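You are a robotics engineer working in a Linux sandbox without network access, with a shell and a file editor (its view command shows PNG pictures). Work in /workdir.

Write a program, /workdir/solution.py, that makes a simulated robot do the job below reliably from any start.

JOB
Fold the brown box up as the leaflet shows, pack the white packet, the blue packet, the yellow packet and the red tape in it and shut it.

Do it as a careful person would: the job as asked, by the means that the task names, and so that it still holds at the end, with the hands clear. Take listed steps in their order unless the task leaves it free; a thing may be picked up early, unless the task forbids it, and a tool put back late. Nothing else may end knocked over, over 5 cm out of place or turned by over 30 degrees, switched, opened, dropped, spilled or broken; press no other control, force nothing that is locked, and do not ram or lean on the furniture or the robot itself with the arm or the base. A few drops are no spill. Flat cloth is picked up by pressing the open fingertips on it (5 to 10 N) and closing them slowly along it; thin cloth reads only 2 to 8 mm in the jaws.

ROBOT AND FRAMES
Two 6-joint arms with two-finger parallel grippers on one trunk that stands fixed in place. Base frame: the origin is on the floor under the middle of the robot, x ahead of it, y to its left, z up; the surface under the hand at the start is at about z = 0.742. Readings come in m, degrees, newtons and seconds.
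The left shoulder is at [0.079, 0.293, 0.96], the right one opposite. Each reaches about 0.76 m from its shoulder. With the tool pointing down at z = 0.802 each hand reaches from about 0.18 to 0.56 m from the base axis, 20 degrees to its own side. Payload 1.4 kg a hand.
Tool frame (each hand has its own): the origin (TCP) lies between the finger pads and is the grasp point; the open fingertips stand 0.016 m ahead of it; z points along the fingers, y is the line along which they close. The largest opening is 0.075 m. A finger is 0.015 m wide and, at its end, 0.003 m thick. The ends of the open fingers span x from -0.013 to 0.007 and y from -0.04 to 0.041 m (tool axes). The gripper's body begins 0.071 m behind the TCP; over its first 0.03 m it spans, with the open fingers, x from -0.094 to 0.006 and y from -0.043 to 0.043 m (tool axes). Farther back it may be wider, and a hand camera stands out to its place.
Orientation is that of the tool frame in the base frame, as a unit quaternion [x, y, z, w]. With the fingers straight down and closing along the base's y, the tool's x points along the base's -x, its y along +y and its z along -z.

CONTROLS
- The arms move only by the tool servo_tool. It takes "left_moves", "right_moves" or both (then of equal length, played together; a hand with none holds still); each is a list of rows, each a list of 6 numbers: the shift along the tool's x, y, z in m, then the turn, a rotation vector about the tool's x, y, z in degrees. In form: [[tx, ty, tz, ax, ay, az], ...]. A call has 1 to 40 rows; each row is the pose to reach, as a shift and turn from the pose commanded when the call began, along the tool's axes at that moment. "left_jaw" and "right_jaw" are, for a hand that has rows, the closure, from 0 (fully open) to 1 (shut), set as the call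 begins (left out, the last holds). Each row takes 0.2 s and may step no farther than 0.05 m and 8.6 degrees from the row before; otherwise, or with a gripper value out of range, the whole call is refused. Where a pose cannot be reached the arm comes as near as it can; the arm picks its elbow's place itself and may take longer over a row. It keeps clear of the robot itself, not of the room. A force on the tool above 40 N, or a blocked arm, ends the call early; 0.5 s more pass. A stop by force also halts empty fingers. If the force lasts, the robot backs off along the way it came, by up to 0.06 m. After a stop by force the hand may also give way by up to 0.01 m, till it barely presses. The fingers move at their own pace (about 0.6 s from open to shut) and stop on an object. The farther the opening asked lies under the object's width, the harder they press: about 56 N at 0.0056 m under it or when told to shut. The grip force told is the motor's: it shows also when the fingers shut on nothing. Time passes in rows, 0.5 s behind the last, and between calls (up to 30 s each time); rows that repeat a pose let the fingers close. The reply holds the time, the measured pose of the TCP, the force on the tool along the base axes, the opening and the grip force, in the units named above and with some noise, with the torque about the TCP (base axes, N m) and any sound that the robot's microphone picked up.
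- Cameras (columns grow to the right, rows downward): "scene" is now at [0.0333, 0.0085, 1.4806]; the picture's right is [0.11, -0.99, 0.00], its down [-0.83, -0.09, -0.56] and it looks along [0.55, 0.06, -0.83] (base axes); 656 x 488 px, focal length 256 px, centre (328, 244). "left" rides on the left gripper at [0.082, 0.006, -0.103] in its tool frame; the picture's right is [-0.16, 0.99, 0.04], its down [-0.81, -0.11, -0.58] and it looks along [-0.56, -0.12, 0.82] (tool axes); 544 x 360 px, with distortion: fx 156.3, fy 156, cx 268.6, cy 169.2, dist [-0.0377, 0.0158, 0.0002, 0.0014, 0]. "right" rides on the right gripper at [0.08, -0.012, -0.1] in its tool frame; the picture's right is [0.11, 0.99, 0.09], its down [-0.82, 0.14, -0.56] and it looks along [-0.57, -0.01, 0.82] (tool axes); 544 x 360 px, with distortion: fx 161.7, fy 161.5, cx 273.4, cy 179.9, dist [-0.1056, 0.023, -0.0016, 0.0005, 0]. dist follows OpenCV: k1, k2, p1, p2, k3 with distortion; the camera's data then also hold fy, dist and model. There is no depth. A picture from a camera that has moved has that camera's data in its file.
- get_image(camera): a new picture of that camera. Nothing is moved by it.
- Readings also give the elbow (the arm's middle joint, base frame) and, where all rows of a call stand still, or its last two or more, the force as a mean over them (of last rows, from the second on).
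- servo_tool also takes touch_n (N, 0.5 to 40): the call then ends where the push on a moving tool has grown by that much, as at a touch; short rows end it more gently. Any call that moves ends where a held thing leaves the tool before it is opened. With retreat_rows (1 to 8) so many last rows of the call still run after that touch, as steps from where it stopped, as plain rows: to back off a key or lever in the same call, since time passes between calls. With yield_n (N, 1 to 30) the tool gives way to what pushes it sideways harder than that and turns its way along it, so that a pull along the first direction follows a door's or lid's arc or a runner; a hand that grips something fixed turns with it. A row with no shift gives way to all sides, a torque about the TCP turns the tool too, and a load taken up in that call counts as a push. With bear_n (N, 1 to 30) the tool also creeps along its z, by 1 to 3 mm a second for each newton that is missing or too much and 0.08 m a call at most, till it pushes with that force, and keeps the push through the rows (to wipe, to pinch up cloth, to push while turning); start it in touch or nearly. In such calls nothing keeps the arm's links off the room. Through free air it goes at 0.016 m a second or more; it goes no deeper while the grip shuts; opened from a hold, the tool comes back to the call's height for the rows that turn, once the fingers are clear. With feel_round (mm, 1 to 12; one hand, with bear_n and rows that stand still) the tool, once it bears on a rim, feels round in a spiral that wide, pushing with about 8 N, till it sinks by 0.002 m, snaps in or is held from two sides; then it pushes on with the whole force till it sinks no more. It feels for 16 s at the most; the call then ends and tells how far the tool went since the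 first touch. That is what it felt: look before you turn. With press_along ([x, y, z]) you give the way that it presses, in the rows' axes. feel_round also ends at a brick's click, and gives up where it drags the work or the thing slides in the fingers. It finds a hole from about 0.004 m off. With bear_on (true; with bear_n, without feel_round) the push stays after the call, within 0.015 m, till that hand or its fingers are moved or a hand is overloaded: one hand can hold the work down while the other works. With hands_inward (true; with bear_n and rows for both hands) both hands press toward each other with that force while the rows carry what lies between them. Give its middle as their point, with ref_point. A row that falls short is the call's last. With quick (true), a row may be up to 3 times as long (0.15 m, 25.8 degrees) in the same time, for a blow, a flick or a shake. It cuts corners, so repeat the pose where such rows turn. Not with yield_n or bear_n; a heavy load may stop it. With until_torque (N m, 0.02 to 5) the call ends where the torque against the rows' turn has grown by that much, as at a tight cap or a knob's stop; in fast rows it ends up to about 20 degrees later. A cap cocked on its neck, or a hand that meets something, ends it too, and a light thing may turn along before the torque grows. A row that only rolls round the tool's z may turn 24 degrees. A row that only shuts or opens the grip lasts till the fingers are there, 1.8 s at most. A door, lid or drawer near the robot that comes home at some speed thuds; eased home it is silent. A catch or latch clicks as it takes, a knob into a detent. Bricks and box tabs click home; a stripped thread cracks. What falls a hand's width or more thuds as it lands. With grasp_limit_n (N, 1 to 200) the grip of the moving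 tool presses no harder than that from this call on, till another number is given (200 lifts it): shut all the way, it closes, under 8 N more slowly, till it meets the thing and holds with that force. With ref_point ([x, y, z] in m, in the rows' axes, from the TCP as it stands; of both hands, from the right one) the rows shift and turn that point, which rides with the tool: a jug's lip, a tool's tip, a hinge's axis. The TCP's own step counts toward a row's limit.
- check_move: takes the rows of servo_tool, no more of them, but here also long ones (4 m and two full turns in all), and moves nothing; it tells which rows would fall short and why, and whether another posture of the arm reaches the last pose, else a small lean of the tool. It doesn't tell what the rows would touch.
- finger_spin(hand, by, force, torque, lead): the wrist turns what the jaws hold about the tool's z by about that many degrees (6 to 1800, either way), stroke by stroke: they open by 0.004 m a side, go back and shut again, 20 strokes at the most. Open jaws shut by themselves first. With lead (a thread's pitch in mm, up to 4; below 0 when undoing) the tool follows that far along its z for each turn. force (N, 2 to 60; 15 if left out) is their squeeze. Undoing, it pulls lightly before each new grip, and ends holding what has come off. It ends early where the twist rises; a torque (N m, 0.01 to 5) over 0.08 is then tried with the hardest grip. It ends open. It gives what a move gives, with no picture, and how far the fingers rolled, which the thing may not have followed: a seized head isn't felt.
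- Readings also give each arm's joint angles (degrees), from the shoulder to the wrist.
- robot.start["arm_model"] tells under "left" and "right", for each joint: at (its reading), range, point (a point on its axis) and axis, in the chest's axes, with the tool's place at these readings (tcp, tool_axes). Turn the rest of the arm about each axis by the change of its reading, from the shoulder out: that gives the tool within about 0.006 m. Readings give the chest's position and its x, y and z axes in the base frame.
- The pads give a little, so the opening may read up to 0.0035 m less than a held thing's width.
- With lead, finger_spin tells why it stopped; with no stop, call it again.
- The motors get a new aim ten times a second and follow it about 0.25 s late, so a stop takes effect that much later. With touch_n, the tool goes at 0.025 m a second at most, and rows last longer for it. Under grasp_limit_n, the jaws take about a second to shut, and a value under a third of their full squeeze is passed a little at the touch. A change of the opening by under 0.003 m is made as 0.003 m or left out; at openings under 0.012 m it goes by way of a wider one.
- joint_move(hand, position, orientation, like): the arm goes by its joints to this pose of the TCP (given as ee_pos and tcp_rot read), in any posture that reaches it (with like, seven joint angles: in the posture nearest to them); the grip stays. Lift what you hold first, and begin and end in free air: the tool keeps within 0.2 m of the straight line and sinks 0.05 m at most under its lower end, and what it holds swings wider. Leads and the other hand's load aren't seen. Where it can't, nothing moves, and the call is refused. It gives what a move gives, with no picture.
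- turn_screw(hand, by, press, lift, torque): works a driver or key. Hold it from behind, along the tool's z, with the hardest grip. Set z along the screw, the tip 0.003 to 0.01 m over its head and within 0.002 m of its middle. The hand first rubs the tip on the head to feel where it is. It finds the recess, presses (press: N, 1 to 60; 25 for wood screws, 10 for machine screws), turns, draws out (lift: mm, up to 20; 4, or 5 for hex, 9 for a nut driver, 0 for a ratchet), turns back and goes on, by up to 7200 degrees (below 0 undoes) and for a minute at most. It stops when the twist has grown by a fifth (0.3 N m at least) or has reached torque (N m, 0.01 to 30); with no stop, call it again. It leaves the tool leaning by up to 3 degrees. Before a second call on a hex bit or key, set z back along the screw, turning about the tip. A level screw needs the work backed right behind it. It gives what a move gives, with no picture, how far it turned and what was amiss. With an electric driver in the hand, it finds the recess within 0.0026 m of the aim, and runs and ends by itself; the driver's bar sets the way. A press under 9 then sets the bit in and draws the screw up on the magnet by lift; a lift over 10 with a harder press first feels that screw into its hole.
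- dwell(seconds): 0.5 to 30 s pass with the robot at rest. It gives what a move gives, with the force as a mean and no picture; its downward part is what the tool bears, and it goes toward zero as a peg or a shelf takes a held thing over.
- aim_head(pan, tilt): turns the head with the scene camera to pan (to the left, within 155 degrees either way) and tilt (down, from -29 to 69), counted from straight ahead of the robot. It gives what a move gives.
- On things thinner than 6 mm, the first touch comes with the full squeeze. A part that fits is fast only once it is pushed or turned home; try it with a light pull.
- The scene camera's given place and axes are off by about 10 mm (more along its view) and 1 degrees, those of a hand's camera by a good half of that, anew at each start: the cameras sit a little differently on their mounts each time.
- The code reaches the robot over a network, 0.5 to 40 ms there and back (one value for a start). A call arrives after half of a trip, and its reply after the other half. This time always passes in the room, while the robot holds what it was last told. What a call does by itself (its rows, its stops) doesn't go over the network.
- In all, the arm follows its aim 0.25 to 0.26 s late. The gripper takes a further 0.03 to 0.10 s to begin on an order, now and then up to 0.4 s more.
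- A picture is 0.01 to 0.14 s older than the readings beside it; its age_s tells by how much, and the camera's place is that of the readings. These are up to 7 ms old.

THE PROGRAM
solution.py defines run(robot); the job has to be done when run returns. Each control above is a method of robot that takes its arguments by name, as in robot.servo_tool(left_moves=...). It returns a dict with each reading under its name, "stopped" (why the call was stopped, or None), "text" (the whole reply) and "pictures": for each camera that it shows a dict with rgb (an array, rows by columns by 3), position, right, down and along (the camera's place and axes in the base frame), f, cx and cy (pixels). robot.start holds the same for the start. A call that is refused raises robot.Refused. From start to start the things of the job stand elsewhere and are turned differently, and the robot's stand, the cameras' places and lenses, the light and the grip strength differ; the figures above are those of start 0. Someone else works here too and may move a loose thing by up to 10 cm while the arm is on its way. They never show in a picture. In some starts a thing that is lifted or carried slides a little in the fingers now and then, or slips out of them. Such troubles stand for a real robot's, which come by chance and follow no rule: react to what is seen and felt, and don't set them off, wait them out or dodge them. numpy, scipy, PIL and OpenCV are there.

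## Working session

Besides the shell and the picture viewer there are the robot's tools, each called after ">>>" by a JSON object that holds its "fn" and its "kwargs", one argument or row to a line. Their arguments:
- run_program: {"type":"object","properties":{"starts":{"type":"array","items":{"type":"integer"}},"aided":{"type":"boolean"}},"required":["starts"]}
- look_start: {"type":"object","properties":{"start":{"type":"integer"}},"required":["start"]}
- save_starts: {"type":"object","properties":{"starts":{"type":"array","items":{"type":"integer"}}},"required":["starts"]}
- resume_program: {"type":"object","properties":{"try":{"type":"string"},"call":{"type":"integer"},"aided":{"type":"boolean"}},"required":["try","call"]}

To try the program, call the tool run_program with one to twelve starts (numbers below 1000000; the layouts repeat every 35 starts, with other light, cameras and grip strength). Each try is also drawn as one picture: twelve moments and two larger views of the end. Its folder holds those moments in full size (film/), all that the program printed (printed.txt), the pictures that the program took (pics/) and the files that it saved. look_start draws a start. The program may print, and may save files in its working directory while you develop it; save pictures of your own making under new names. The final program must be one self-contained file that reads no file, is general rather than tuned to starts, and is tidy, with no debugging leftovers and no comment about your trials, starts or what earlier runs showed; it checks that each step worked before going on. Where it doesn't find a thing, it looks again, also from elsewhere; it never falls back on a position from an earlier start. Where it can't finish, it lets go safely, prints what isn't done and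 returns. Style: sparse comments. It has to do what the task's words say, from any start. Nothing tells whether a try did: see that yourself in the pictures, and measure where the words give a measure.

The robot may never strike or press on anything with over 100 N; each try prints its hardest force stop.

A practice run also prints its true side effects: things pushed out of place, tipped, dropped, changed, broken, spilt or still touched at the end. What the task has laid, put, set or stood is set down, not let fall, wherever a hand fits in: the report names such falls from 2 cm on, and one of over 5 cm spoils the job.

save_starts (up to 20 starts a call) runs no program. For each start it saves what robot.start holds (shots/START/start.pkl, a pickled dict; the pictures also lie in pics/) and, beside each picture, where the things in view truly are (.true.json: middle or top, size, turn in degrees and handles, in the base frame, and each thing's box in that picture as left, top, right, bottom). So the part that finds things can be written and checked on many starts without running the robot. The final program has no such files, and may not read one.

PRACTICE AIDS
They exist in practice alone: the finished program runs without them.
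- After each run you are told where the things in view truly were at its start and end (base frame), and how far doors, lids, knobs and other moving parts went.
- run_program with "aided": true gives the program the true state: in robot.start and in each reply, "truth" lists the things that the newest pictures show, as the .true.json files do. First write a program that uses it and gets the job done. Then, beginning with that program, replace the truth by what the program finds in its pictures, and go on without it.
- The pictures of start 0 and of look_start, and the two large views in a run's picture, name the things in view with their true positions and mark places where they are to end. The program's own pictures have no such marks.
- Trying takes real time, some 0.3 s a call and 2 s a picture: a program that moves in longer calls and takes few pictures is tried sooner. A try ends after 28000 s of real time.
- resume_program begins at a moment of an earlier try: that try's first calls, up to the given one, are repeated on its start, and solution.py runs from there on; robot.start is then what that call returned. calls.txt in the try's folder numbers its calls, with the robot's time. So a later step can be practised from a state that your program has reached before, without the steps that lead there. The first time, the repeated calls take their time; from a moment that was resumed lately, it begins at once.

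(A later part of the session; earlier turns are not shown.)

```bash
cd /workdir/dev; cat kin.py arm.py body.py carton.py
```

```text
import heapq
from functools import lru_cache
from itertools import islice, product
from types import SimpleNamespace

import cv2
import numpy as np
from scipy import ndimage
from scipy.optimize import least_squares
from scipy.spatial import ConvexHull
from scipy.spatial.distance import cdist
from scipy.spatial.transform import Rotation

MM = 0.001
EX, EY, UP = np.eye(3)


WHYS = {}  #D
def log(*a):  #D
    with open('log.txt', 'a') as f: print(*a, file=f)  #D
class Failed(Exception):
    pass


class NoWay(Failed):
    pass


# ---------------------------------------------------------------- geometry


def unit(v):
    v = np.asarray(v, float)
    return v / np.maximum(np.linalg.norm(v, axis=-1, keepdims=True), 1e-12)


def sind(degrees):
    return np.sin(np.radians(degrees))


def cosd(degrees):
    return np.cos(np.radians(degrees))


def turn(vector):
    """Rotation matrix of a rotation vector in degrees."""
    return cv2.Rodrigues(np.radians(np.asarray(vector, float)))[0]


def turn_vector(matrix):
    return Rotation.from_matrix(matrix).as_rotvec(degrees=True)


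def frame(position=(0, 0, 0), axes=np.eye(3)):
    pose = np.eye(4)
    pose[:3, :3], pose[:3, 3] = axes, position
    return pose


def invert(pose):
    return frame(-pose[:3, :3].T @ pose[:3, 3], pose[:3, :3].T)


def apply(pose, points):
    return np.asarray(points, float) @ pose[:3, :3].T + pose[:3, 3]


def about(point, axis, degrees):
    """The motion that turns about a line."""
    axes = turn(np.asarray(axis, float) * degrees)
    return frame(point - axes @ point, axes)


def nudge(six):
    """A small motion, from three shifts in mm and three turns in degrees."""
    return frame(np.asarray(six[:3]) * MM, turn(six[3:6]))


def blend(a, b, share):
    spin = turn_vector(a[:3, :3].T @ b[:3, :3])
    return frame(a[:3, 3] + share * (b[:3, 3] - a[:3, 3]), a[:3, :3] @ turn(share * spin))


def gap(a, b):
    """Distance (m) and angle (degrees) between two poses."""
    cosine = (np.trace(a[:3, :3].T @ b[:3, :3]) - 1) / 2
    return np.linalg.norm(a[:3, 3] - b[:3, 3]), np.degrees(np.arccos(np.clip(cosine, -1, 1)))
from kin import *

# ---------------------------------------------------------------- arms

JOINTS = [0, 1, 3, 4, 5, 6]
SQUARE = np.array([0.0, 0.0, 90.0, 90.0, 90.0, 0.0])
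STRAIGHTEST = 32.0
DOWN = np.diag([-1.0, 1.0, -1.0])
TIP = frame([0, 0, 0.016])
SAG = np.array([0, 0.07, 0.02, 0.5, 0.5, 0.5])  # degrees per N m
SOFTNESS = np.degrees(1 / np.array([80.0, 80, 80, 10, 10, 10]))
FRICTION = np.array([0.17, 0.38, 0.26, 0.2, 0.2, 0.2])  # degrees of lag


class Arm:
    """One arm with its calibration. Its poses are those of the point between the fingertips."""

    def __init__(self, name, model, chest):
        self.name = name
        self.range = np.array(model["range"])[JOINTS]
        self.range[2, 0] = STRAIGHTEST
        self.points, self.axes = [], []
        pose = frame(chest)
        for j, angle in zip(JOINTS, SQUARE):
            point, axis = np.array(model["point"][j]), unit(model["axis"][j])
            self.points.append(apply(pose, point))
            self.axes.append(np.round(pose[:3, :3] @ axis))
            pose = pose @ about(point, axis, angle - model["at"][j])
        tool_axes = np.round(pose[:3, :3] @ np.array(model["tool_axes"]).T)
        self.tool = frame(apply(pose, model["tcp"]), tool_axes) @ TIP
        self.wrist = np.array([*self.points[3][:2], self.points[4][2]])
        self.offsets, self.foot, self.mount = np.zeros(6), np.eye(4), np.eye(4)
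        self.shift = np.zeros(3)
        self.aim = self.read = self.goal = None
        self.push, self.lead = np.zeros(6), np.zeros(6)
        self.opening, self.force = 0.075, np.zeros(3)

    def links(self, angles):
        poses, pose = [], np.eye(4)
        for point, axis, angle in zip(self.points, self.axes, angles - SQUARE):
            pose = pose @ about(point, axis, angle)
            poses.append(pose)
        return poses

    def forward(self, angles):
        return self.links(angles)[-1] @ self.tool

    def inverse(self, pose):
        """Joint angles for a pose, and their least distance from a limit."""
        foot, shoulder, elbow, fore = self.points[:4]
        motion = pose @ invert(self.tool)
        wrist = apply(motion, self.wrist) - foot
        heading = np.arctan2(wrist[1], wrist[0])
        m = turn(-np.degrees(heading) * UP) @ motion[:3, :3]
        pitch, roll = np.arctan2(m[0, 2], m[2, 2]), np.arctan2(m[1, 0], m[1, 1])
        lean = -np.arcsin(np.clip(m[1, 2], -1, 1))
        drop = fore[2] - self.wrist[2]
        out = np.hypot(*wrist[:2]) + drop * np.sin(pitch) - (shoulder - foot)[0]
        high = wrist[2] + drop * np.cos(pitch) - (shoulder - foot)[2]
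        upper, lower = np.linalg.norm(elbow - shoulder), np.linalg.norm(fore - elbow)
        cosine = (out ** 2 + high ** 2 - upper ** 2 - lower ** 2) / (2 * upper * lower)
        bend = np.arccos(np.clip(cosine, -1, 1))
        first = np.arctan2(out, high) - np.arctan2(lower * np.sin(bend), upper + lower * np.cos(bend))
        second = bend + np.arctan2((fore - elbow)[2], (fore - elbow)[0])
        angles = np.degrees([heading * self.axes[0][2], first, second, np.pi + pitch - first - second,
                             np.pi / 2 + lean * self.axes[4][0], roll * self.axes[5][2]])
        return angles, self.margin(angles) - 200 * max(cosine - 1, 0)

    def margin(self, angles):
        return min(np.min(angles - self.range[:, 0]), np.min(self.range[:, 1] - angles))

    def sag(self, angles):
        links, p = self.links(angles), self.points
        middles = [p[0], (p[1] + p[2]) / 2, (p[2] + p[3]) / 2, p[3] + [0.02, 0, -0.05], self.wrist,
                   self.wrist + [-0.01, 0, -0.08]]
        weights = 9.8 * np.array([0, 1.4, 1.0, 0.45, 0.35, 0.6])
        places = np.array([apply(link, middle) for link, middle in zip(links, middles)])
        torques = np.zeros(6)
        for j, link in enumerate(links):
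            lever, axis = weights[j:] @ (places[j:] - apply(link, p[j])), link[:3, :3] @ self.axes[j]
            torques[j] = lever[0] * axis[1] - lever[1] * axis[0]
        return SAG * torques

    def base(self, angles):
        """The readings' error as a whole. Its shift dwindles as the arm gets straight."""
        outward = abs(self.shift @ turn(angles[0] * self.axes[0])[:, 0]) / MM
        return frame(self.shift * min(1, 0.415 * max(angles[2] - 14, 1) / max(outward, 0.1))) @ self.foot

    def to_true(self, read, push=np.zeros(6)):
        angles = self.inverse(read)[0]
        give = SAG * self.torques(angles, push) if np.any(push) else 0
        return self.base(angles) @ self.forward(angles + self.offsets + self.sag(angles) - give)

    def solve(self, pose):
        """The links' true angles for a pose, and their distance from a limit."""
        angles = self.inverse(frame(-self.shift) @ pose)[0]
        for _ in range(2):
            angles, margin = self.inverse(invert(self.base(angles)) @ pose)
        return angles, min(margin, self.margin(angles - self.offsets))

    def torques(self, angles, push):
        links = self.links(angles)
        tip = (links[-1] @ self.tool)[:3, 3]
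        return np.array([(np.cross(tip - apply(link, point), push[:3]) + push[3:]) @ link[:3, :3] @ axis
                         for link, point, axis in zip(links, self.points, self.axes)])

    def motors(self, pose, push=np.zeros(6)):
        """The motors' angles for a pose, and what must be added to them to push with a force."""
        angles = self.solve(pose)[0]
        give = self.torques(angles, push) * (SOFTNESS + SAG) if np.any(push) else 0
        return angles - self.offsets - self.sag(angles), give

    def lack(self):
        """The push that the fingertips lack to be at their goal."""
        angles = self.solve(self.goal)[0]
        levers = np.array([self.torques(angles, way) for way in np.eye(6)[:3]])
        return np.r_[np.linalg.solve(levers * np.radians(SOFTNESS) @ levers.T, (self.goal - self.pose)[:3, 3]), 0, 0, 0]

    @property
    def pose(self):
        return self.to_true(self.read, self.push)
from arm import *

# ---------------------------------------------------------------- the robot's shape


def corners(xs, ys, zs):
    return np.array([[x, y, z] for x in xs for y in ys for z in zs], float)


FINGER = np.vstack([corners((-7.5, 7.5), (0, 3), [0]), corners((-60, 7.5), (0, 22), [-72])]) * MM
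PALM = np.vstack([corners((-94, 7), (-48, 48), (-87, -112)), corners((-88, 7), (-22, 22), [-70])]) * MM
KNUCKLE = np.vstack([corners((-44, 7.5), (0, 17), [-48]), corners((-90, 7.5), (0, 26), (-70, -87))]) * MM
CAMERA = np.vstack([corners((66, 100), (-20, 20), (-104, -140)), corners([0], (-12, 12), (-125, -150))]) * MM
TRUNK = np.array([[[-0.1, -0.43, 0.79], [0.152, 0.43, 0.862]]] +
                 [[[-0.02, y - 0.06, 0.86], [0.125, y + 0.06, 0.99]] for y in (-0.293, 0.293)])


class Solid:
    def __init__(self, points):
        self.points, self.planes = points, np.unique(ConvexHull(points).equations.round(6), axis=0)

    def distance(self, points):
        return np.min((points @ self.planes[:, :3].T + self.planes[:, 3]).max(1), initial=1)


JAW_PARTS, HAND_PARTS = [Solid(FINGER), Solid(KNUCKLE)], [Solid(PALM), Solid(CAMERA)]


class Shape:
    """An arm in one posture: its hand as convex solids, the rest as a chain of balls."""

    RADII = np.r_[[0.042] * 7, [0.04] * 7, [0.036] * 6]

    def __init__(self, arm, angles, opening, base=np.eye(4)):
        links = base @ np.array(arm.links(angles))
        self.pose, self.opening = links[5] @ arm.tool, opening
        shoulder, elbow, fore = (apply(links[j], arm.points[j]) for j in (1, 2, 3))
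        wrist, palm = apply(links[3], arm.wrist), apply(self.pose, [-0.044, 0, -0.135])
        self.balls = np.vstack([np.linspace(shoulder, elbow, 7),
                                np.linspace(apply(links[2], arm.points[2] + [0.03, 0, 0.055]), fore, 7),
                                np.linspace(wrist, palm, 3), apply(links[3], arm.wrist + [[0, 0, 0.035], [0.035, 0, 0], [0.03, 0, 0.04]])])
        jaw = np.vstack([FINGER, KNUCKLE]) + EY * opening / 2
        self.corners = apply(self.pose, np.vstack([jaw[:4], jaw[:4] * [1, -1, 1], jaw[4:], jaw[4:] * [1, -1, 1], PALM, CAMERA]))

    def bodies(self):
        """Convex bodies that cover the arm."""
        cube = corners((-1, 1), (-1, 1), (-1, 1)) * 0.034
        jaws = [(part + EY * self.opening / 2) * [1, sign, 1] for part in (FINGER, KNUCKLE) for sign in (1, -1)]
        return [apply(self.pose, part) for part in (*jaws, PALM, CAMERA)] + \
            [np.vstack([self.balls[a] + cube, self.balls[b] + cube]) for a, b in ((0, 6), (6, 7), (7, 13), (13, 19), (18, 19), (17, 16))]

    def distance(self, points, fingers=True):
        local = apply(invert(self.pose), points)
        local = local[np.linalg.norm(local - [0, 0, -0.08], axis=1) < 0.18]
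        folded = np.c_[local[:, 0], np.abs(local[:, 1]) - self.opening / 2, local[:, 2]]
        folded = folded[fingers | (folded[:, 1] > MM)]
        return min(*(part.distance(local) for part in HAND_PARTS), *(part.distance(folded) for part in JAW_PARTS[not fingers:]),
                   np.min(cdist(points, self.balls) - self.RADII, initial=1))

    def from_trunk(self):
        points = np.vstack([self.corners, self.balls[10:]])[:, None]
        away = np.linalg.norm(points - np.clip(points, TRUNK[:, 0], TRUNK[:, 1]), axis=2).min(1)
        return np.min(away - np.r_[np.zeros(len(self.corners)), self.RADII[10:]])

    def from_arm(self, other):
        return min(self.distance(other.corners), other.distance(self.corners),
                   self.distance(other.balls) - 0.04, other.distance(self.balls) - 0.04)
from body import *

# ---------------------------------------------------------------- the box

CARD = 3.0


def mirrored(half):
    return np.vstack([half, (np.array(half) * [-1, 1])[::-1]])


def rim(polygon, step=5):
    """Points (mm) along a counter-clockwise polygon, with the directions of its edges."""
    points, ways = [], []
    for a, b in zip(polygon, np.roll(polygon, -1, 0)):
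        count = int(np.linalg.norm(b - a) / step)
        for k in range(count if count > 1 else 0):
            points.append([*(a + (b - a) * (k + 0.5) / count), 0])
            ways.append([*unit(b - a), 0])
    return np.array(points), np.array(ways)


class Panel:
    """A part of the blank, in mm as it lies flat. Its hinge's frame has x along the crease and y out into the panel."""

    def __init__(self, parent, crease, out, outline):
        self.parent, self.outline = parent, np.array(outline, float)
        self.hinge = frame(np.r_[crease, 0] * MM, np.stack([np.cross(out, UP), out, UP], 1))
        self.length = np.max((self.outline - crease) @ out[:2])
        edges = np.roll(self.outline, -1, 0) - self.outline
        normals = unit(edges[:, ::-1] * [1, -1])
        self.lines = np.c_[normals, -(normals * self.outline).sum(1)]
        grid = corners(*(np.arange(a, b, 12) for a, b in zip(self.outline.min(0), self.outline.max(0))), [0])
        self.points = np.vstack([rim(self.outline, 8)[0], np.c_[self.outline, 0 * edges[:, 0]],
                                 grid[self.outside(grid) < -5]]) * MM

    @lru_cache(4096)
    def turned(self, angle):
        return about(self.hinge[:3, 3], self.hinge[:3, 0], angle)

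    def outside(self, points):
        return (points[..., :2] @ self.lines[:, :2].T + self.lines[:, 2]).max(-1)


def cut_blank():
    panels = {
        "floor": Panel(None, (0, 0), EY, mirrored([[91.5, -96.6], [91.5, 96.6]])),
        "front wall": Panel("floor", (0, -96.6), -EY, mirrored([[93, -147.7], [93, -96.6]])),
        "wall top": Panel("front wall", (0, -147.7), -EY, mirrored([[88.7, -154.3], [88.7, -147.7]])),
        "inner wall": Panel("wall top", (0, -154.3), -EY, mirrored([[86.3, -205], [88.7, -154.3]])),
        "back wall": Panel("floor", (0, 96.6), EY, mirrored([[92, 96.6], [92, 147.6]])),
        "lid": Panel("back wall", (0, 147.6), EY, mirrored([[87.5, 147.6], [87.5, 330]])),
        "flap": Panel("lid", (0, 330), EY, mirrored([[83.5, 330], [71, 373]]))}
    for side, sign in (("right ", 1), ("left ", -1)):
        for name, parent, crease, out, outline in (
                ("side", "floor", (91.5, 0), EX, [[91.5, -93], [142.5, -93], [142.5, 93], [91.5, 93]]),
                ("front ear", side + "side", (118, -93), -EY, [[94.5, -154.5], [130, -154.5], [141, -133], [141, -93], [94.5, -93]]),
                ("back ear", side + "side", (118, 93), EY, [[94.5, 93], [141, 93], [141, 131], [130, 151], [94.5, 151]]),
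                ("wing", "lid", (87.5, 253), EX, [[87.5, 152], [100, 157], [112, 168], [122, 182], [131, 200], [131, 307], [87.5, 323]])):
            flip = np.array([sign, 1])
            panels[side + name] = Panel(parent, crease * flip, out * [sign, 1, 1], (outline * flip)[::sign])
    return panels


PANELS = cut_blank()


class Carton:
    """The box: the pose of its floor and the angles of its creases."""

    def __init__(self, pose, angles=None):
        self.pose, self.angles, self.frames = pose, {**dict.fromkeys(PANELS, 0.0), **(angles or {})}, {None: pose}
        for name, panel in PANELS.items():
            self.frames[name] = self.frames[panel.parent] @ panel.turned(self.angles[name])

    def bent(self, angles):
        return Carton(self.pose, {**self.angles, **angles})

    def moved(self, motion):
        return Carton(motion @ self.pose, self.angles)

    def crease(self, name):
        """A panel's hinge, length and angle. The two creases of the wall's top count as one."""
        panel = PANELS["wall top" if name == "inner wall" else name]
        hinge = self.frames[panel.parent] @ panel.hinge
        edge = apply(invert(hinge) @ self.frames[name] @ PANELS[name].hinge, PANELS[name].length * MM * EY) / MM
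        return hinge, np.hypot(*edge[1:]), np.degrees(np.arctan2(-edge[1], edge[2])) + 90

    def cloud(self, names=PANELS):
        return np.vstack([np.zeros((0, 3))] + [apply(self.frames[name], PANELS[name].points) for name in names])


def family(name):
    """A panel with those that hang on it."""
    return {name}.union(*(family(child) for child, panel in PANELS.items() if panel.parent == name))


# ---------------------------------------------------------------- the things to pack

SIZES = {"white packet": (58, 46, 22), "blue packet": (58, 42, 21), "yellow packet": (55, 36, 20), "red tape": (54, 54, 19)}


class Thing:
    """A packet or the tape. Its pose is that of the middle of its underside."""

    def __init__(self, name, pose, size=None):
        self.name, self.pose, self.size = name, pose, np.array(SIZES[name] if size is None else size, float)
        self.round = self.size[0] == self.size[1]
        spokes = np.arange(0, 360, 30) if self.round else np.arange(45, 360, 90)
        self.outline = np.c_[cosd(spokes), sind(spokes)] * self.size[:2] / (2 if self.round else np.sqrt(2))
        edge = np.vstack([rim(self.outline)[0], np.c_[self.outline, 0 * spokes]])
        self.cloud = apply(pose, np.vstack([edge * share + self.size[2] * level * UP for share, level in ((1, 0.4), (1, 1), (0.5, 1))]) * MM)

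    def moved(self, motion):
        return Thing(self.name, motion @ self.pose, self.size)
```

```bash
cd /workdir/dev; cat vis.py rig.py watch.py
```

```text
from carton import *

# ---------------------------------------------------------------- pictures


class View:
    """A picture with its camera."""

    def __init__(self, picture):
        self.rgb = np.asarray(picture["rgb"], np.float32)
        self.focal = np.array([picture["f"], picture.get("fy", picture["f"])])
        self.centre = np.array([picture["cx"], picture["cy"]]) - 0.5
        self.dist = np.array(picture.get("dist", np.zeros(5)), float)
        u, _, v = np.linalg.svd(np.stack([picture["right"], picture["down"], picture["along"]], 1))
        self.given = self.pose = frame(picture["position"], u @ v)
        self.arm = self.angles = None
        self.hidden = np.zeros(self.rgb.shape[:2], np.uint8)

    def placed(self, head, play=0):
        """The camera's true pose."""
        arm = self.arm
        if arm is None:
            return self.given @ head
        return arm.base(self.angles) @ arm.forward(self.angles + arm.offsets + play) @ arm.bracket @ arm.mount

    def hide(self, body):
        """Masks a convex body, given in the camera's frame."""
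        ahead = body[np.hypot(body[:, 0], body[:, 1]) < 3 * body[:, 2]]
        if len(ahead) > 2:
            hull = cv2.convexHull(self.pixels(ahead).astype(np.int32))
            cv2.fillConvexPoly(self.hidden, hull, 1)
            cv2.polylines(self.hidden, [hull], True, 1, 14 if self.arm else 5)

    def pixels(self, local):
        depth = np.maximum(local[..., 2], 1e-3)
        if not self.dist.any():
            return np.float32(self.centre) + np.float32(self.focal) * local[..., :2] / depth[..., None]
        x, y = local[..., 0] / depth, local[..., 1] / depth
        k1, k2, p1, p2, k3 = self.dist
        r = np.minimum(x * x + y * y, 9)
        scale = 1 + r * (k1 + r * (k2 + r * k3))
        return self.centre + self.focal * np.stack([x * scale + 2 * p1 * x * y + p2 * (r + 2 * x * x),
                                                    y * scale + 2 * p2 * x * y + p1 * (r + 2 * y * y)], -1)

    def project(self, points):
        return self.pixels(apply(invert(self.pose), points))

    def shows(self, local, border=4):
        pixels = self.pixels(local)
        framed = np.all((pixels > border) & (pixels < np.array(self.rgb.shape[1::-1]) - border), -1)
        return framed & (local[..., 2] > 0.02) & (np.hypot(local[..., 0], local[..., 1]) < 2 * local[..., 2])


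def sample(image, pixels):
    pixels = np.asarray(pixels, np.float32)
    if pixels.ndim == 2:
        return sample(image, pixels[None])[0]
    return cv2.remap(image, pixels[..., 0], pixels[..., 1], cv2.INTER_LINEAR, borderMode=cv2.BORDER_REPLICATE)


OUTLINE = mirrored([
    [32, -205], [34, -208], [66, -208], [68, -205], [86.3, -205], [88.7, -154.5], [130, -154.5], [141, -133],
    [141, -93], [142.5, -93], [142.5, 93], [141, 93], [141, 131], [130, 151], [88, 152], [100, 157], [112, 168],
    [122, 182], [131, 200], [131, 307], [88, 323], [83.5, 330], [71, 373]])
LEAFLET = mirrored([[210, 0], [210, 307]])
STAND = frame(axes=turn(-90 * UP) @ turn(59.7 * EX))
TABLE = np.array([[0, -408], [545, -408], [545, 408], [0, 408]], float)


def seek(view, feature, outline, pose, spans, inset=np.eye(4)):
    """The pose within spans (mm, mm, degrees) at which a feature best falls off across an outline, and how well it does."""
    points, ways = rim(outline, 14)
    feature = np.where(view.hidden, np.nan, cv2.GaussianBlur(feature, (0, 0), 0.7)).astype(np.float32)

    def scan(pose, spans, step):
        margin = np.cross(UP, ways) * max(step, 4)
        pairs = apply(inset, np.vstack([points + margin, points - margin]) * MM)
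        shifts = corners(*(np.arange(-span, span + 1, step) for span in spans[:2]), [0]) * MM
        seen, found = invert(view.pose) @ pose, []
        for yaw in np.arange(-spans[2], spans[2] + 0.01, step / 3):
            spin = about(pairs.mean(0), UP, yaw)
            local = np.float32(shifts @ seen[:3, :3].T)[:, None] + np.float32(apply(seen @ spin, pairs))
            scores = np.nan_to_num(np.tanh(np.subtract(*np.hsplit(sample(feature, view.pixels(local)), 2)))).mean(1)
            found.append((pose @ frame(shifts[scores.argmax()]) @ spin, scores.max()))
        return sorted(found, key=lambda entry: -entry[1])

    closer = [scan(rough, (20, 20, 4), 4)[0] for rough, _ in scan(pose, spans, min(9, spans[0] / 10))[:10]]
    return scan(max(closer, key=lambda entry: entry[1])[0], (6, 6, 1.5), 1.5)[0]


def trace_blank(view, box, reaches):
    """Fits the flat blank's outline. Gives its pose in the camera's frame with the covariance, or None."""
    pose = invert(view.pose) @ box
    inner = apply(pose, [[x, y, 0] for x in np.linspace(-0.06, 0.06, 9) for y in np.linspace(-0.15, 0.3, 30)])
    if view.shows(inner).sum() < 20:
        return None
    colours = sample(view.rgb, view.pixels(inner[view.shows(inner)]))
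    card = np.median(colours[colours.sum(1) >= 0.6 * np.percentile(colours.sum(1), 85)], 0)
    warmth = (view.rgb[..., 0] - view.rgb[..., 2]) / max(card[0] - card[2], 20)
    points, ways = rim(OUTLINE)
    points = (points + 1.5 * UP) * MM
    for reach in reaches:
        local = apply(pose, points)
        pixels = view.pixels(local)
        along = unit(view.pixels(apply(pose, points + ways * MM)) - pixels)
        normals = along[:, ::-1] * [-1, 1]
        steps = np.arange(-reach - 2, reach + 2.1, 0.5)
        lines = pixels[:, None] + steps[:, None] * normals[:, None]
        profile = sum(sample(warmth, lines + k * along[:, None]) for k in (-1, 0, 1)) / 3
        fall = -2 * ndimage.gaussian_filter1d(profile, 1.5, axis=1, order=1)
        peak, row = fall[:, 4:-4].argmax(1) + 4, np.arange(len(points))
        before, top, after = fall[row, peak - 1], fall[row, peak], fall[row, peak + 1]
        shift = steps[peak] + 0.25 * np.clip((before - after) / (before - 2 * top + after - 1e-9), -2, 2)
        found = pixels + shift[:, None] * normals
        good = view.shows(local) & (top > 0.1) & (top >= before) & (top >= after) & (sample(view.hidden, found) == 0)
        if good.sum() < 60:
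            return None
        trace = points[good], found[good], normals[good]
        fit = least_squares(lambda x: np.r_[misfit(view, nudge(x) @ pose, trace), x[:3] * reach * 0.03],
                            np.zeros(6), loss="cauchy", f_scale=max(reach / 6, 0.4))
        pose = nudge(fit.x) @ pose
    close = np.abs(misfit(view, pose, trace)) < 0.7
    if close.sum() < max(60, 0.6 * (view.shows(local) & (sample(view.hidden, pixels) == 0)).sum()):
        return None
    slopes = np.stack([misfit(view, nudge(0.1 * e) @ pose, trace) - misfit(view, pose, trace) for e in np.eye(6)], 1)
    return pose, np.linalg.inv(100 * slopes[close].T @ slopes[close])


def misfit(view, pose, trace):
    points, found, normals = trace
    return ((view.pixels(apply(pose, points)) - found) * normals).sum(1)


def six(pose):
    return np.r_[pose[:3, 3] / MM, turn_vector(pose[:3, :3])]


PLAY = np.array([0.12, 0.06, 0.06, 0.15, 0.15, 0.2])


def calibrate(arms, box, traced):
    """Fits the arms' errors, the cameras' mounts and the blank's pose to the traced views."""
    arm_spread = [0.6, 0.6, 0.5, 3, 2, 4, 3, 4, 9, 0.4, 0.3, 0.3, 20, 20, 10, 0.3, 0.6, 0.05]
    spread = np.array(2 * arm_spread + [8, 8, 18, 1, 1, 1] + [40, 40, 15, 5])

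    weights = []
    for view, (_, doubt) in traced:
        still = view.placed(np.eye(4))
        moves = np.array([six(invert(view.placed(np.eye(4), play)) @ still) for play in np.diag(PLAY)])
        weights.append(np.linalg.cholesky(np.linalg.inv(doubt + moves.T @ moves)).T)

    def misses(x):
        x = x * spread
        for arm, part in zip(arms, (x[:18], x[18:36])):
            foot = frame(arm.points[0] - 0.03 * UP)
            arm.offsets, arm.mount, arm.shift = part[:6], nudge(part[6:12]), part[12:15] * MM
            arm.foot = foot @ frame(axes=turn(part[15:] - 0.65 * EY)) @ invert(foot)
        head, place = nudge(x[36:42]), box @ nudge([*x[42:45], 0, 0, x[45]])
        return head, place, np.array([weight @ six(invert(view.placed(head)) @ place @ invert(seen))
                                      for weight, (view, (seen, _)) in zip(weights, traced)])

    def residuals(x):
        seen, homes = misses(x)[2].ravel(), [frame([0.35, arm.points[0][1], 0.85], DOWN) for arm in arms]
        return np.concatenate([seen, x] + [(arm.to_true(home) - home)[:3, 3] / 0.006 for arm, home in zip(arms, homes)])

    x = least_squares(residuals, np.zeros(len(spread)), loss="soft_l1", f_scale=3).x
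    return *misses(x), x * spread
from vis import *

# ---------------------------------------------------------------- robot

SEEN_FINGER = np.array([[3, 0, 0], [-4, 0, 0], [3, 3, 0], [-4, 3, 0], [8, 0, -70], [8, 34, -70], [-35, 0, -70], [-35, 28, -70], [5, 5, -90], [-60, 0, -90]]) * MM
SEEN_PALM = corners((-94, 8), (-48, 48), (-85, -125)) * MM
PLATE = corners((-0.06, 0.125), (-0.405, 0.405), [0.893])


class Rig:
    def __init__(self, robot):
        self.robot = robot
        start = robot.start
        self.arms = [Arm(name, start["arm_model"][name], start["chest position"]) for name in ("left", "right")]
        self.left, self.right = self.arms
        self.head, self.clicks = np.eye(4), 0
        self.note(start)
        for arm in self.arms:
            arm.aim = arm.goal = arm.read
            arm.bracket = invert(arm.read) @ View(start["pictures"][arm.name]).given

    def note(self, reply):
        for arm in self.arms:
            axes = Rotation.from_quat(reply[arm.name + "_tcp_rot"]).as_matrix()
            arm.read = frame(reply[arm.name + "_ee_pos"], axes) @ TIP
            arm.opening, arm.force = reply[arm.name + "_opening"], np.array(reply[arm.name + "_wrist_force"])
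        self.clicks += sum(line.count("click") for line in reply["text"].splitlines() if line.startswith("heard"))
        return reply

    def shape(self, arm, pose, opening):
        angles = arm.solve(pose)[0]
        return Shape(arm, angles, opening, arm.base(angles))

    def look(self, arm=None):
        name = arm.name if arm else "scene"
        view = View(self.robot.get_image(camera=name)["pictures"][name])
        if arm:
            angles = arm.inverse(view.given @ invert(arm.bracket))[0]
            view.arm, view.angles = arm, angles + arm.sag(angles) - SAG * arm.torques(angles, arm.push)
        view.pose = view.placed(self.head)
        view.hide(apply(invert(view.pose), PLATE))
        for other in self.arms:
            if other is arm:
                finger = SEEN_FINGER + EY * arm.opening / 2
                for body in (SEEN_PALM, finger, finger * [1, -1, 1]):
                    view.hide(apply(invert(arm.bracket @ arm.mount), body))
            else:
                for body in self.shape(other, other.pose, other.opening).bodies():
                    view.hide(apply(invert(view.pose), body))
        return view

    def jump(self, arm, pose):
        tcp = arm.forward(arm.motors(pose)[0]) @ invert(TIP)
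        self.note(self.robot.joint_move(hand=arm.name, position=tcp[:3, 3].tolist(),
                                        orientation=Rotation.from_matrix(tcp[:3, :3]).as_quat().tolist()))
        arm.aim, arm.goal = tcp @ TIP, pose

    def send(self, rows, jaws=None, **options):
        """Plays rows of motor-side poses."""
        count = max(len(r) for r in rows.values())
        rows = {arm: r + [r[-1]] * (count - len(r)) for arm, r in rows.items()}
        for first in range(0, count, 40):
            call = dict(options)
            for arm, poses in rows.items():
                steps = [TIP @ invert(arm.aim) @ pose @ invert(TIP) for pose in poses[first:first + 40]]
                call[arm.name + "_moves"] = [[*map(float, s[:3, 3]), *map(float, turn_vector(s[:3, :3]))] for s in steps]
                if jaws and arm in jaws:
                    call[arm.name + "_jaw"] = float(np.clip(1 - jaws[arm] / 0.075, 0, 1))
            reply = self.note(self.robot.servo_tool(**call))
            short = reply["stopped"] or "out of reach" in reply["text"]
            for arm, poses in rows.items():
                arm.aim = poses[first:first + 40][-1]
            for arm in self.arms if reply["stopped"] else rows if short else ():
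                arm.aim, arm.goal, arm.push = arm.read, arm.pose, np.zeros(6)
            self.robot.moved(self, {a: p[first:first + 40] for a, p in rows.items()}, reply)  #D
            if short:
                break
        return reply

    def move(self, paths, speed=0.08, jaws=None, wait=0, **options):
        """Moves the fingertips in straight lines. A path's entry is a pose, or a pose with the force to push with."""
        paths = {arm: [(arm.goal, arm.push)] + [w if isinstance(w, tuple) else (w, np.zeros(6))
                                                for w in (p if isinstance(p, list) else [p])] for arm, p in paths.items()}
        rows, last = {arm: [] for arm in paths}, {arm: arm.motors(arm.goal)[0] for arm in paths}
        for k in range(1, max(map(len, paths.values()))):
            legs = {arm: (*p[min(k - 1, len(p) - 1)], *p[min(k, len(p) - 1)]) for arm, p in paths.items()}
            count = int(1 + max(max(gap(a, b)[0] / (0.2 * speed), gap(a, b)[1] / 7 + np.linalg.norm(f - g) / 4)
                                for a, f, b, g in legs.values()))
            for arm, (a, f, b, g) in legs.items():
                for share in np.arange(1, count + 1) / count:
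                    arm.goal, arm.push = blend(a, b, share), f + share * (g - f)
                    angles, give = arm.motors(arm.goal, arm.push)
                    arm.lead, last[arm] = np.clip(arm.lead + 2 * (angles - last[arm]), -FRICTION, FRICTION), angles
                    rows[arm].append(arm.forward(angles + give + arm.lead))
        return self.send({arm: r + r[-1:] * wait for arm, r in rows.items()}, jaws, **options)

    def swing(self, arm, pose, route=(), opening=None):
        """Moves by the joints, through the postures of a route."""
        stops = [arm.inverse(arm.aim)[0], *(angles - arm.offsets for angles in route), arm.motors(pose)[0]]
        arm.goal, arm.push, arm.lead = pose, np.zeros(6), np.clip(stops[-1] - stops[-2], -FRICTION, FRICTION)
        stops[-1], rows = stops[-1] + arm.lead, []
        for a, b in zip(stops, stops[1:]):
            for count in range(1, 200):
                poses = [arm.forward(angles) for angles in np.linspace(a, b, count + 1)]
                if all(np.all(np.less(gap(p, q), (0.035, 8))) for p, q in zip(poses, poses[1:])):
                    break
            rows += poses[1:] + poses[-1:]
        return self.send({arm: rows}, None if opening is None else {arm: opening})

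    def settle(self, arm, pose, within=0.001, tries=3):
        for _ in range(tries):
            miss = pose[:3, 3] - arm.pose[:3, 3]
            if np.linalg.norm(miss) < within:
                break
            self.move({arm: frame(miss) @ arm.goal}, wait=1)

    def parked(self, arm):
        side = 1 if arm is self.left else -1
        return frame([0.2, 0.52 * side, 1.0], turn(UP * 55 * side) @ DOWN)
from plan import *

# ---------------------------------------------------------------- looking


class Watcher(Planner):
    def survey_poses(self, arm):
        """Poses that show the blank to the hand's camera with the joints set as differently as may be."""
        random, found, box = np.random.default_rng(0), [], self.box.pose
        edge = apply(box, rim(OUTLINE, 15)[0] * MM)
        others = [self.shape(self.other(arm), self.parked(self.other(arm)), 0.075)]
        for tries in range(8000):
            place = apply(box, random.uniform([-0.1, -0.3, 0.09], [0.18, 0.3, 0.18]))
            heading = np.degrees(np.arctan2(*(place - arm.points[0])[1::-1]))
            pitch, lean, roll = random.uniform([-55, -40, -95], [15, 40, 95])
            pose = frame(place, turn(heading * UP) @ turn(pitch * EY) @ turn(lean * EX) @ turn(roll * UP) @ DOWN)
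            seen = apply(invert(pose @ arm.bracket), edge)
            x, y = (seen[:, :2] / np.maximum(seen[:, 2:], 1e-3)).T
            if np.mean((np.abs(x) < 1.5) & (y > -0.95) & (y < np.where(np.abs(x) > 0.9, 0.8, 0))) < 0.62 - tries / 50000:
                continue
            angles, margin = arm.inverse(pose)
            if margin > 6 and self.room(arm, angles, 0.075, edge, edge, others) > 1.3:
                found.append((angles / [20, 25, 30, 25, 25, 60], pose))
            if len(found) == 80:
                break
        chosen = found[:1]
        while len(chosen) < min(7, len(found)):
            chosen.append(max(found, key=lambda f: min(np.linalg.norm(f[0] - c[0]) for c in chosen)))
        return [pose for _, pose in sorted(chosen, key=lambda c: c[0][5])]

    def find_table(self, view):
        near = self.box.pose @ frame([-0.22, 0.08, -CARD / 2 * MM], turn(180 * UP))
        leaflet, score = seek(view, 5 * np.log(view.rgb.min(2) + 10), LEAFLET, near, (150, 280, 39), STAND)
        table, _ = seek(view, 3 * np.log(view.rgb.sum(2) + 30), TABLE, leaflet @ frame([-0.355, 0, 0]), (30, 30, 3))
        log('table %.2f %.2f' % (score, _), six(table), six(invert(table) @ leaflet))  #D
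        self.furnish(table, leaflet)

    def furnish(self, table, leaflet):
        """Sets up what the arms keep clear of: the leaflet and whatever may stand beyond the table's ends."""
        self.table = table
        self.leaflet = apply(leaflet @ STAND, corners(np.linspace(-210, 210, 29), np.linspace(0, 307, 21), [0]) * MM)
        beyond = corners(range(-150, 500, 20), [sign * y for sign in (1, -1) for y in (435, 455, 480, 505, 540, 580)], [0])
        beyond[:, 2] = np.clip(np.abs(beyond[:, 1]) - 425, 15, 80)
        self.beyond = apply(table, beyond * MM)

    def survey(self):
        """Finds the blank and uses it as a target to calibrate the arms and cameras."""
        for arm in self.arms:
            self.jump(arm, arm.forward(np.r_[arm.inverse(arm.read)[0][0], arm.inverse(self.parked(arm))[0][1:]]))
            self.jump(arm, self.parked(arm))
        self.robot.aim_head(pan=-15, tilt=60)
        self.things = {}
        views = [self.look()]
        warmth = 15 * (views[0].rgb[..., 0] - views[0].rgb[..., 2]) / (views[0].rgb.sum(2) + 30)
        box, score = seek(views[0], warmth, OUTLINE, frame([0.45, 0, 0.7435], turn(180 * UP)), (300, 480, 180))
        self.box = Carton(box)
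        self.find_table(views[0])
        for arm in self.arms:
            for pose in self.survey_poses(arm):
                self.travel(arm, Stance(pose, 0.075))
                views.append(self.look(arm))
            self.park(arm)
        for reaches in ((30, 25, 16, 10, 6, 3, 2), (12, 6, 3, 2, 2)):
            traced = [(view, trace_blank(view, box, reaches if view.arm else (5, 3, 2))) for view in views]
            self.head, box, misses, x = calibrate(self.arms, box, [t for t in traced if t[1]])
            for view in views:
                view.pose = view.placed(self.head)
        self.box = Carton(box)
        self.find_table(views[0])
        for arm in self.arms:
            arm.goal = arm.pose
        log('survey %.2f' % score, ''.join('01'[t[1] is not None] for t in traced), np.abs(misses).max(1), '\n', x[:18], '\n', x[18:36], '\n', x[36:42], box[:3, 3] * 1000, turn_vector(box[:3, :3]))  #D
        return views
```

```bash
cd /workdir/dev; cat plan.py job.py
```

```text
from rig import *

# ---------------------------------------------------------------- planning


class Stance:
    """A hand's pose and opening, the force and torque that it pushes with, and the box as it then is."""

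    def __init__(self, pose, opening=0.0, push=(), box=None):
        self.pose, self.opening, self.push, self.box = pose, opening, np.r_[push, np.zeros(6)][:6], box

    def but(self, **changes):
        return Stance(**{**vars(self), **changes})

    def shifted(self, shift):
        return self.but(pose=frame(shift) @ self.pose, push=())

    def backed(self, distance):
        return self.shifted(-distance * self.pose[:3, 2])


class Straddle(SimpleNamespace):
    """A way to hold the jaws across a crease. Places are (out, up) in mm from the crease."""

    def at(self, inner, tilt, opening, press=0.0, share=0.0, moment=0.0):
        """The inner fingertip at a place; the press acts that share of the way to the outer one."""
        axes = turn(tilt * EX)
        across = axes[:, 1] * opening * MM
        middle = np.r_[self.along, inner] * MM + across / 2 + axes[:, 2] * 7.5 * MM * abs(sind(self.lean))
        pose = self.hinge @ frame(middle, axes @ turn(self.lean * EY) @ turn(self.flip * UP) @ DOWN)
        torque = np.cross(self.hinge[:3, :3] @ across * (share - 0.5), -press * UP) + moment * self.hinge[:3, 0]
        return Stance(pose, opening * MM, np.r_[-press * UP, torque])

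    def around(self, box, name, radius, opening=0.0):
        """The fingers to both sides of a panel, that far from its crease."""
        way = Straddle(**{**vars(self), "hinge": box.frames[name] @ PANELS[name].hinge})
        return way.at((radius, opening / 2), -90, opening).but(box=box)


class Poke(SimpleNamespace):
    """A way to hold the fingers, with fixed axes, against the card."""

    EDGES = np.vstack([np.linspace(FINGER[k], FINGER[k + 4], 25) * [1, sign, 1] for k in (1, 3) for sign in (1, -1)])

    def at(self, place, press=0.0, opening=0.0):
        """The fingertips' lowest corner at the height of a place."""
        rise = np.abs(self.axes[2, :2]) @ [0.0075, 0.003 + opening / 2]
        return Stance(frame(place + rise * UP, self.axes), opening, -press * UP)

    def against(self, box, name, point, force=0.0, palm=False, opening=0.0):
        """At a point (mm, in the hinge's frame) of a panel's outer face."""
        panel, face = PANELS[name], box.frames[name]
        axes = face[:3, :3].T @ self.axes
        tip = apply(panel.hinge, np.r_[point, 0] * MM) - np.sign(self.axes[2, 1]) * axes[:, 1] * opening / 2
        hand = np.vstack([self.EDGES, *[KNUCKLE, KNUCKLE * [1, -1, 1]] * palm])
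        edges = (tip + np.vstack([hand + np.sign(hand) * EY * opening / 2, *[PALM] * palm]) @ axes.T) / MM
        sunk = np.max(edges[panel.outside(edges) < 0, 2]) + CARD / 2
        return Stance(frame(apply(face, tip - sunk * MM * UP), self.axes), opening, force * face[:3, 2], box)


def first(ways, what):
    for way in ways:
        return way
    raise NoWay(f"no hand gets at {what}")


class Planner(Rig):
    demand = 0.0

    def other(self, arm):
        return self.left if arm is self.right else self.right

    def straddles(self, name, places, leans=(0,), tilts=(0,), arms=None):
        hinge = self.box.crease(name)[0]
        return [Straddle(arm=arm, hinge=hinge, along=along, flip=flip, lean=lean, tilt=tilt,
                         cost=abs(lean) / 60 + abs(along - places[0]) / 400 + (tilts[0] - tilt) / 25)
                for arm, along, flip, lean, tilt in product(arms or self.arms, places, (0, 180), leans, tilts)]

    def pokes(self, place, leans=(15, 0, 30, 42), rolls=(0, -45, 45, -90, 90), banks=(0,), arms=None):
        """Ways that lean out from the shoulder."""
        ways = []
        for arm, lean, roll, bank in product(arms or self.arms, leans, rolls, banks):
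            heading = np.degrees(np.arctan2(*(place - arm.points[0])[1::-1]))
            axes = turn(heading * UP) @ turn(-lean * EY) @ turn(bank * EX) @ turn(roll * UP) @ DOWN
            ways.append(Poke(arm=arm, axes=axes, place=place, cost=(abs(lean - leans[0]) + abs(bank)) / 60 + abs(roll) / 400))
            ways[-1].dbg = lean, roll, bank  #D
        return ways

    def squared(self, arm, tilts, leans=(0, 15, -15, 30, -30, 40), spins=(0, 180), **more):
        """Ways that are square to the box: tilted toward its front and leaning toward its right."""
        return [Poke(arm=arm, axes=self.box.pose[:3, :3] @ turn(tilt * EX) @ turn(lean * EY) @ turn(spin * UP) @ DOWN,
                     dbg=(tilt, lean, spin),  #D
                     cost=abs(lean) / 60 + abs(tilt - tilts[0]) / 40, **more) for tilt, lean, spin in product(tilts, leans, spins)]

    def clutter(self, but=()):
        return np.vstack([self.beyond] + [thing.cloud for name, thing in self.things.items() if name not in but])

    def on_table(self, points):
        """How far inside the table's edges points lie."""
        local = apply(invert(self.table), points)[..., :2]
        return np.min(np.minimum(local - TABLE[0] * MM, TABLE[2] * MM - local))

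    def room(self, arm, angles, opening, cloud, touched, others):
        """How free a posture is: under 0 it is barred, from 1 on it is roomy."""
        shape = Shape(arm, angles, opening, arm.base(angles))
        lowest = min(shape.corners[8:, 2].min(), (shape.balls[:, 2] - shape.RADII).min())
        rooms = (shape.from_trunk() - 0.02, shape.distance(self.leaflet) - 0.01, lowest - self.table[2, 3] - 0.006,
                 min(map(shape.from_arm, others)) - 0.025, 2 * (shape.distance(cloud) - 0.003),
                 2 * (shape.distance(touched, fingers=False) - 0.003))
        self.why = "plate leaflet table arm things touched".split()[np.argmin(rooms)]  #D
        return min(rooms) / 0.015

    def ease(self, arm, path, touched, others):
        """The least room along a path of stances."""
        least, postures = 1.0, []
        for stance in path:
            angles, margin = arm.solve(stance.pose)
            self.why = "reach"  #D
            if margin > 0 and np.any(stance.push):
                asked, force = sum(arm.motors(stance.pose, stance.push)), stance.push[:3]
                margin = min(margin, arm.margin(asked))
                least = min(least, Shape(arm, asked, stance.opening).from_trunk() / 0.015 - 1)
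                if least < self.demand: self.why = "virtual"  #D
                if force[2] < -6:
                    least = min(least, self.on_table(stance.pose[:3, 3] + np.cross(force, stance.push[3:]) / (force @ force)) / 0.015 - 0.7)
                    if least < self.demand and self.why == "reach": self.why = "edge"  #D
            least = min(least, (margin - 1) / 8)
            if least < self.demand or postures and abs(angles[5] - postures[-1][5]) > 120:
                return -1
            postures.append(angles)
        for angles, stance in zip(postures, path):
            box = stance.box or self.box
            cloud = np.vstack([self.clutter(touched), box.cloud(set(PANELS) - set(touched))])
            least = min(least, self.room(arm, angles, stance.opening, cloud, box.cloud(set(PANELS) & set(touched)), others))
            if least < self.demand:
                self.why += str(path.index(stance))  #D
                break
        return least

    def ranked(self, ways, path, touched=(), beside=None):
        """The ways that are free along their paths, best first. The other arm is parked or at the stances beside."""
        others = {self.other(arm): [self.shape(arm, stance.pose, stance.opening) for stance in beside or [Stance(self.parked(arm))]]
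                  for arm in self.arms}
        queue = sorted((way.cost - 1, k, False) for k, way in enumerate(ways))
        while queue:
            _, k, tried = heapq.heappop(queue)
            way = ways[k]
            if tried:
                yield way
                continue
            way.path = path(way)
            ease = self.ease(way.arm, way.path, touched, others[way.arm])
            way.ease = ease; WHYS[self.why] = WHYS.get(self.why, 0) + 1  #D
            if ease >= self.demand:
                heapq.heappush(queue, (way.cost - ease, k, True))

    def pins(self, way, spots, force, beside=None):
        """Ways for the other hand to hold the box down at one of the spots (mm on the flat blank)."""
        def path(pin):
            stance = pin.at(pin.place, force)
            return [stance.backed(0.08), stance.backed(0.04), stance]

        ways = [pin for spot in spots for pin in self.pokes(apply(self.box.pose, np.r_[spot, CARD / 2] * MM),
                                                            banks=(0, -20, 20, -35, 35), arms=[self.other(way.arm)])]
        touched = {name for name, panel in PANELS.items() if panel.outside(np.array(spots)).min() < 0}
        return self.ranked(ways, path, touched, beside or way.path[::len(way.path) // 6 + 1] + way.path[-1:])

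    def pinned(self, ways, spots, force):
        return ((way, pin) for way in islice(ways, 3) for pin in self.pins(way, spots, force))

    def travel(self, arm, stance):
        """Takes a hand through free air to a stance."""
        start, end = arm.solve(arm.goal)[0], arm.solve(stance.pose)[0]
        other = self.shape(self.other(arm), self.other(arm).goal, self.other(arm).opening)
        cloud, opening, table = np.vstack([self.clutter(), self.box.cloud()]), max(arm.opening, stance.opening or 0), self.table[2, 3]

        def room(angles):
            tips = apply(arm.base(angles) @ arm.forward(angles), [[0, -opening / 2, 0], [0, opening / 2, 0]])
            return min(self.room(arm, angles, opening, cloud, cloud[:0], [other]), (tips[:, 2].min() - table) / 0.015)

        def raised(pose, height):
            place = np.r_[pose[:2, 3], max(pose[2, 3], table + height)]
            return np.clip(arm.solve(frame(place, pose[:3, :3]))[0], *(arm.range + [10, -10]).T)

        def drawn_in(angles, posture):
            return np.r_[angles[0], posture, angles[5]]

        routes = [[]] + [[raised(arm.goal, h), raised(stance.pose, h)] for h in (0.1, 0.15, 0.22)]
        routes += [[route[0], drawn_in(start, posture), drawn_in(end, posture), route[1]]
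                   for posture in ([15, 95, 65, 90], [-10, 105, 50, 90], [-20, 85, 50, 90]) for route in routes[1:3]]
        ends, best = (room(start), room(end)), (-np.inf, None)
        for route in routes:
            stops = [start, *route, end]
            path = np.vstack([np.linspace(a, b, int(np.max(np.abs(b - a) / [2, 2, 2, 5, 5, 8])) + 2) for a, b in zip(stops, stops[1:])])
            away = [np.max(np.abs(path - angles) / [4, 4, 4, 10, 10, 20], 1) for angles in (start, end)]
            wanted = np.minimum(1.5, np.minimum(ends[0] + away[0] / 2, ends[1] + away[1] / 2) - 0.3)
            lack = min(room(angles) - want for angles, want in zip(path, wanted))
            best = max(best, (lack, route), key=lambda found: found[0])
            if lack >= 0:
                break
        if best[0] < 0: log('  travel lacks %.1f' % best[0], len(best[1]), arm.name)  #D
        if best[0] < -1.6:
            raise Failed(f"the {arm.name} arm has no free way")
        self.swing(arm, stance.pose, best[1], stance.opening)
        if np.abs(arm.inverse(arm.read)[0] - arm.motors(stance.pose)[0]).max() > 0.8:
            self.jump(arm, stance.pose)

    def park(self, *arms):
        for arm in arms:
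            if gap(arm.goal, self.parked(arm))[0] > 0.02:
                self.travel(arm, Stance(self.parked(arm), None))

    def go(self, arm, *stances, **options):
        """Goes through stances. A stop because something has left the jaws slackens both arms; they take up their stances again."""
        jaws, other = options.pop("jaws", {arm: stances[-1].opening}), self.other(arm)
        paths, kept = {arm: [(stance.pose, stance.push) for stance in stances]}, [(other.goal, other.push)]
        for _ in range(4):
            stopped = self.move(paths, jaws=jaws, **options)["stopped"]
            if "held thing" not in (stopped or ""):
                break
            paths = {arm: paths[arm][-1:], other: kept}
        if stopped:
            raise Failed(f"the {arm.name} hand was stopped")

    def land(self, arm, above, stance):
        """Comes down to a stance and lets its push build up."""
        self.travel(arm, above)
        self.go(arm, stance.shifted(0.005 * unit((above.pose - stance.pose)[:3, 3])))
        self.settle(arm, arm.goal)
        light = unit(stance.push) * min(np.linalg.norm(stance.push), 4.5)
        self.go(arm, *(stance.but(push=light * k / 3) for k in range(4)), stance, speed=0.013, wait=1)

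    def leave(self, arm, above):
        self.go(arm, above.but(pose=blend(arm.goal, above.pose, 0.02)), above)

    def insist(self, arm, stance, most, **options):
        """Goes to a stance against a load, pushing with as much as it takes up to a limit."""
        push = arm.push + 0.7 * arm.lack()
        self.go(arm, stance.but(push=push * most / max(np.linalg.norm(push), most)), **options)
from pack import *

# ---------------------------------------------------------------- the job


class Job(Packer):
    def possible(self, moves, pose, without=()):
        """Whether the moves would have roomy ways with the box at a pose."""
        kept = self.box, self.things
        self.box, self.demand = Carton(pose, self.box.angles), 0.3
        self.things = {name: thing for name, thing in self.things.items() if name not in without}
        try:
            for move, *arguments in moves:
                next(move(*arguments))
            return True
        except NoWay:
            return False
        finally:
            (self.box, self.things), self.demand = kept, 0.0

    def act(self, move, *arguments):
        for ways in move(*arguments):
            self.planned(move, arguments, ways)  #D
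            pass

    def do(self, *move, then=()):
        """Makes a move; first brings the box to where it and the later ones can be made."""
        for _ in range(6):
            try:
                for later, *arguments in then:
                    next(later(*arguments))
                return self.act(*move)
            except NoWay as lack:
                log('  no way', lack, WHYS); WHYS.clear()  #D
                for course, swept, blocking in self.courses():
                    if self.possible([move, *then], course[-1], blocking) and self.possible([(self.drag, course)], course[0], blocking):
                        break
                else:
                    raise lack
            log('  course', six(course[-1])[[0, 1, 5]], blocking)  #D
            if blocking:
                self.act(self.carry, blocking[0], lambda thing: self.spots(thing, swept))
            else:
                self.act(self.drag, course)
        raise Failed("the box doesn't get to a place where it can be worked on")

    def centre(self):
        """Slides the box to a handier place, if there is one."""
        for course, _, blocking in self.courses():
            if not blocking and self.awkwardness(course[-1]) < self.awkwardness(self.box.pose) - 0.04:
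                if self.possible([(self.drag, course)], self.box.pose):
                    return self.act(self.drag, course)

    def crease(self, name, enough, held):
        for _ in range(10):
            if self.box.crease(name)[2] >= enough:
                return
            self.do(self.fold_ear if "ear" in name else self.stroke, name, held)
        raise Failed(f"the {name} doesn't stay folded")

    def pack(self):
        for _ in range(20):
            loose = [name for name, thing in self.things.items() if not self.packed(thing)]
            if not loose:
                return
            moves = [(self.carry, name, self.slots) for name in loose] + [(self.carry, name, self.spots) for name in loose]
            for move in moves + [(self.slide, name) for name in loose]:
                try:
                    self.act(*move)
                    break
                except NoWay:
                    pass
            else:
                raise NoWay(f"no hand gets at the {loose[0]}")
        raise Failed("the things don't get into the box")

    def work(self):
        for side in SIDES[::1 if self.box.pose[0, 3] < 0.39 else -1]:
            self.crease(side, 72, 138)
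            self.centre()
        self.crease("inner wall", 46, 92)
        for ear in ("left front", "right front", "left back", "right back"):
            self.crease(ear + " ear", 80, 150)
        self.do(self.raise_front)
        self.do(self.roll_front)
        self.do(self.lock_front, 0)
        self.centre()
        for side in ("left", "right"):
            self.crease(side + " wing", 87, 155)
        self.crease("flap", 45, 97)
        self.do(self.raise_back, then=[(self.shut,)])
        self.pack()
        self.act(self.shut)
```

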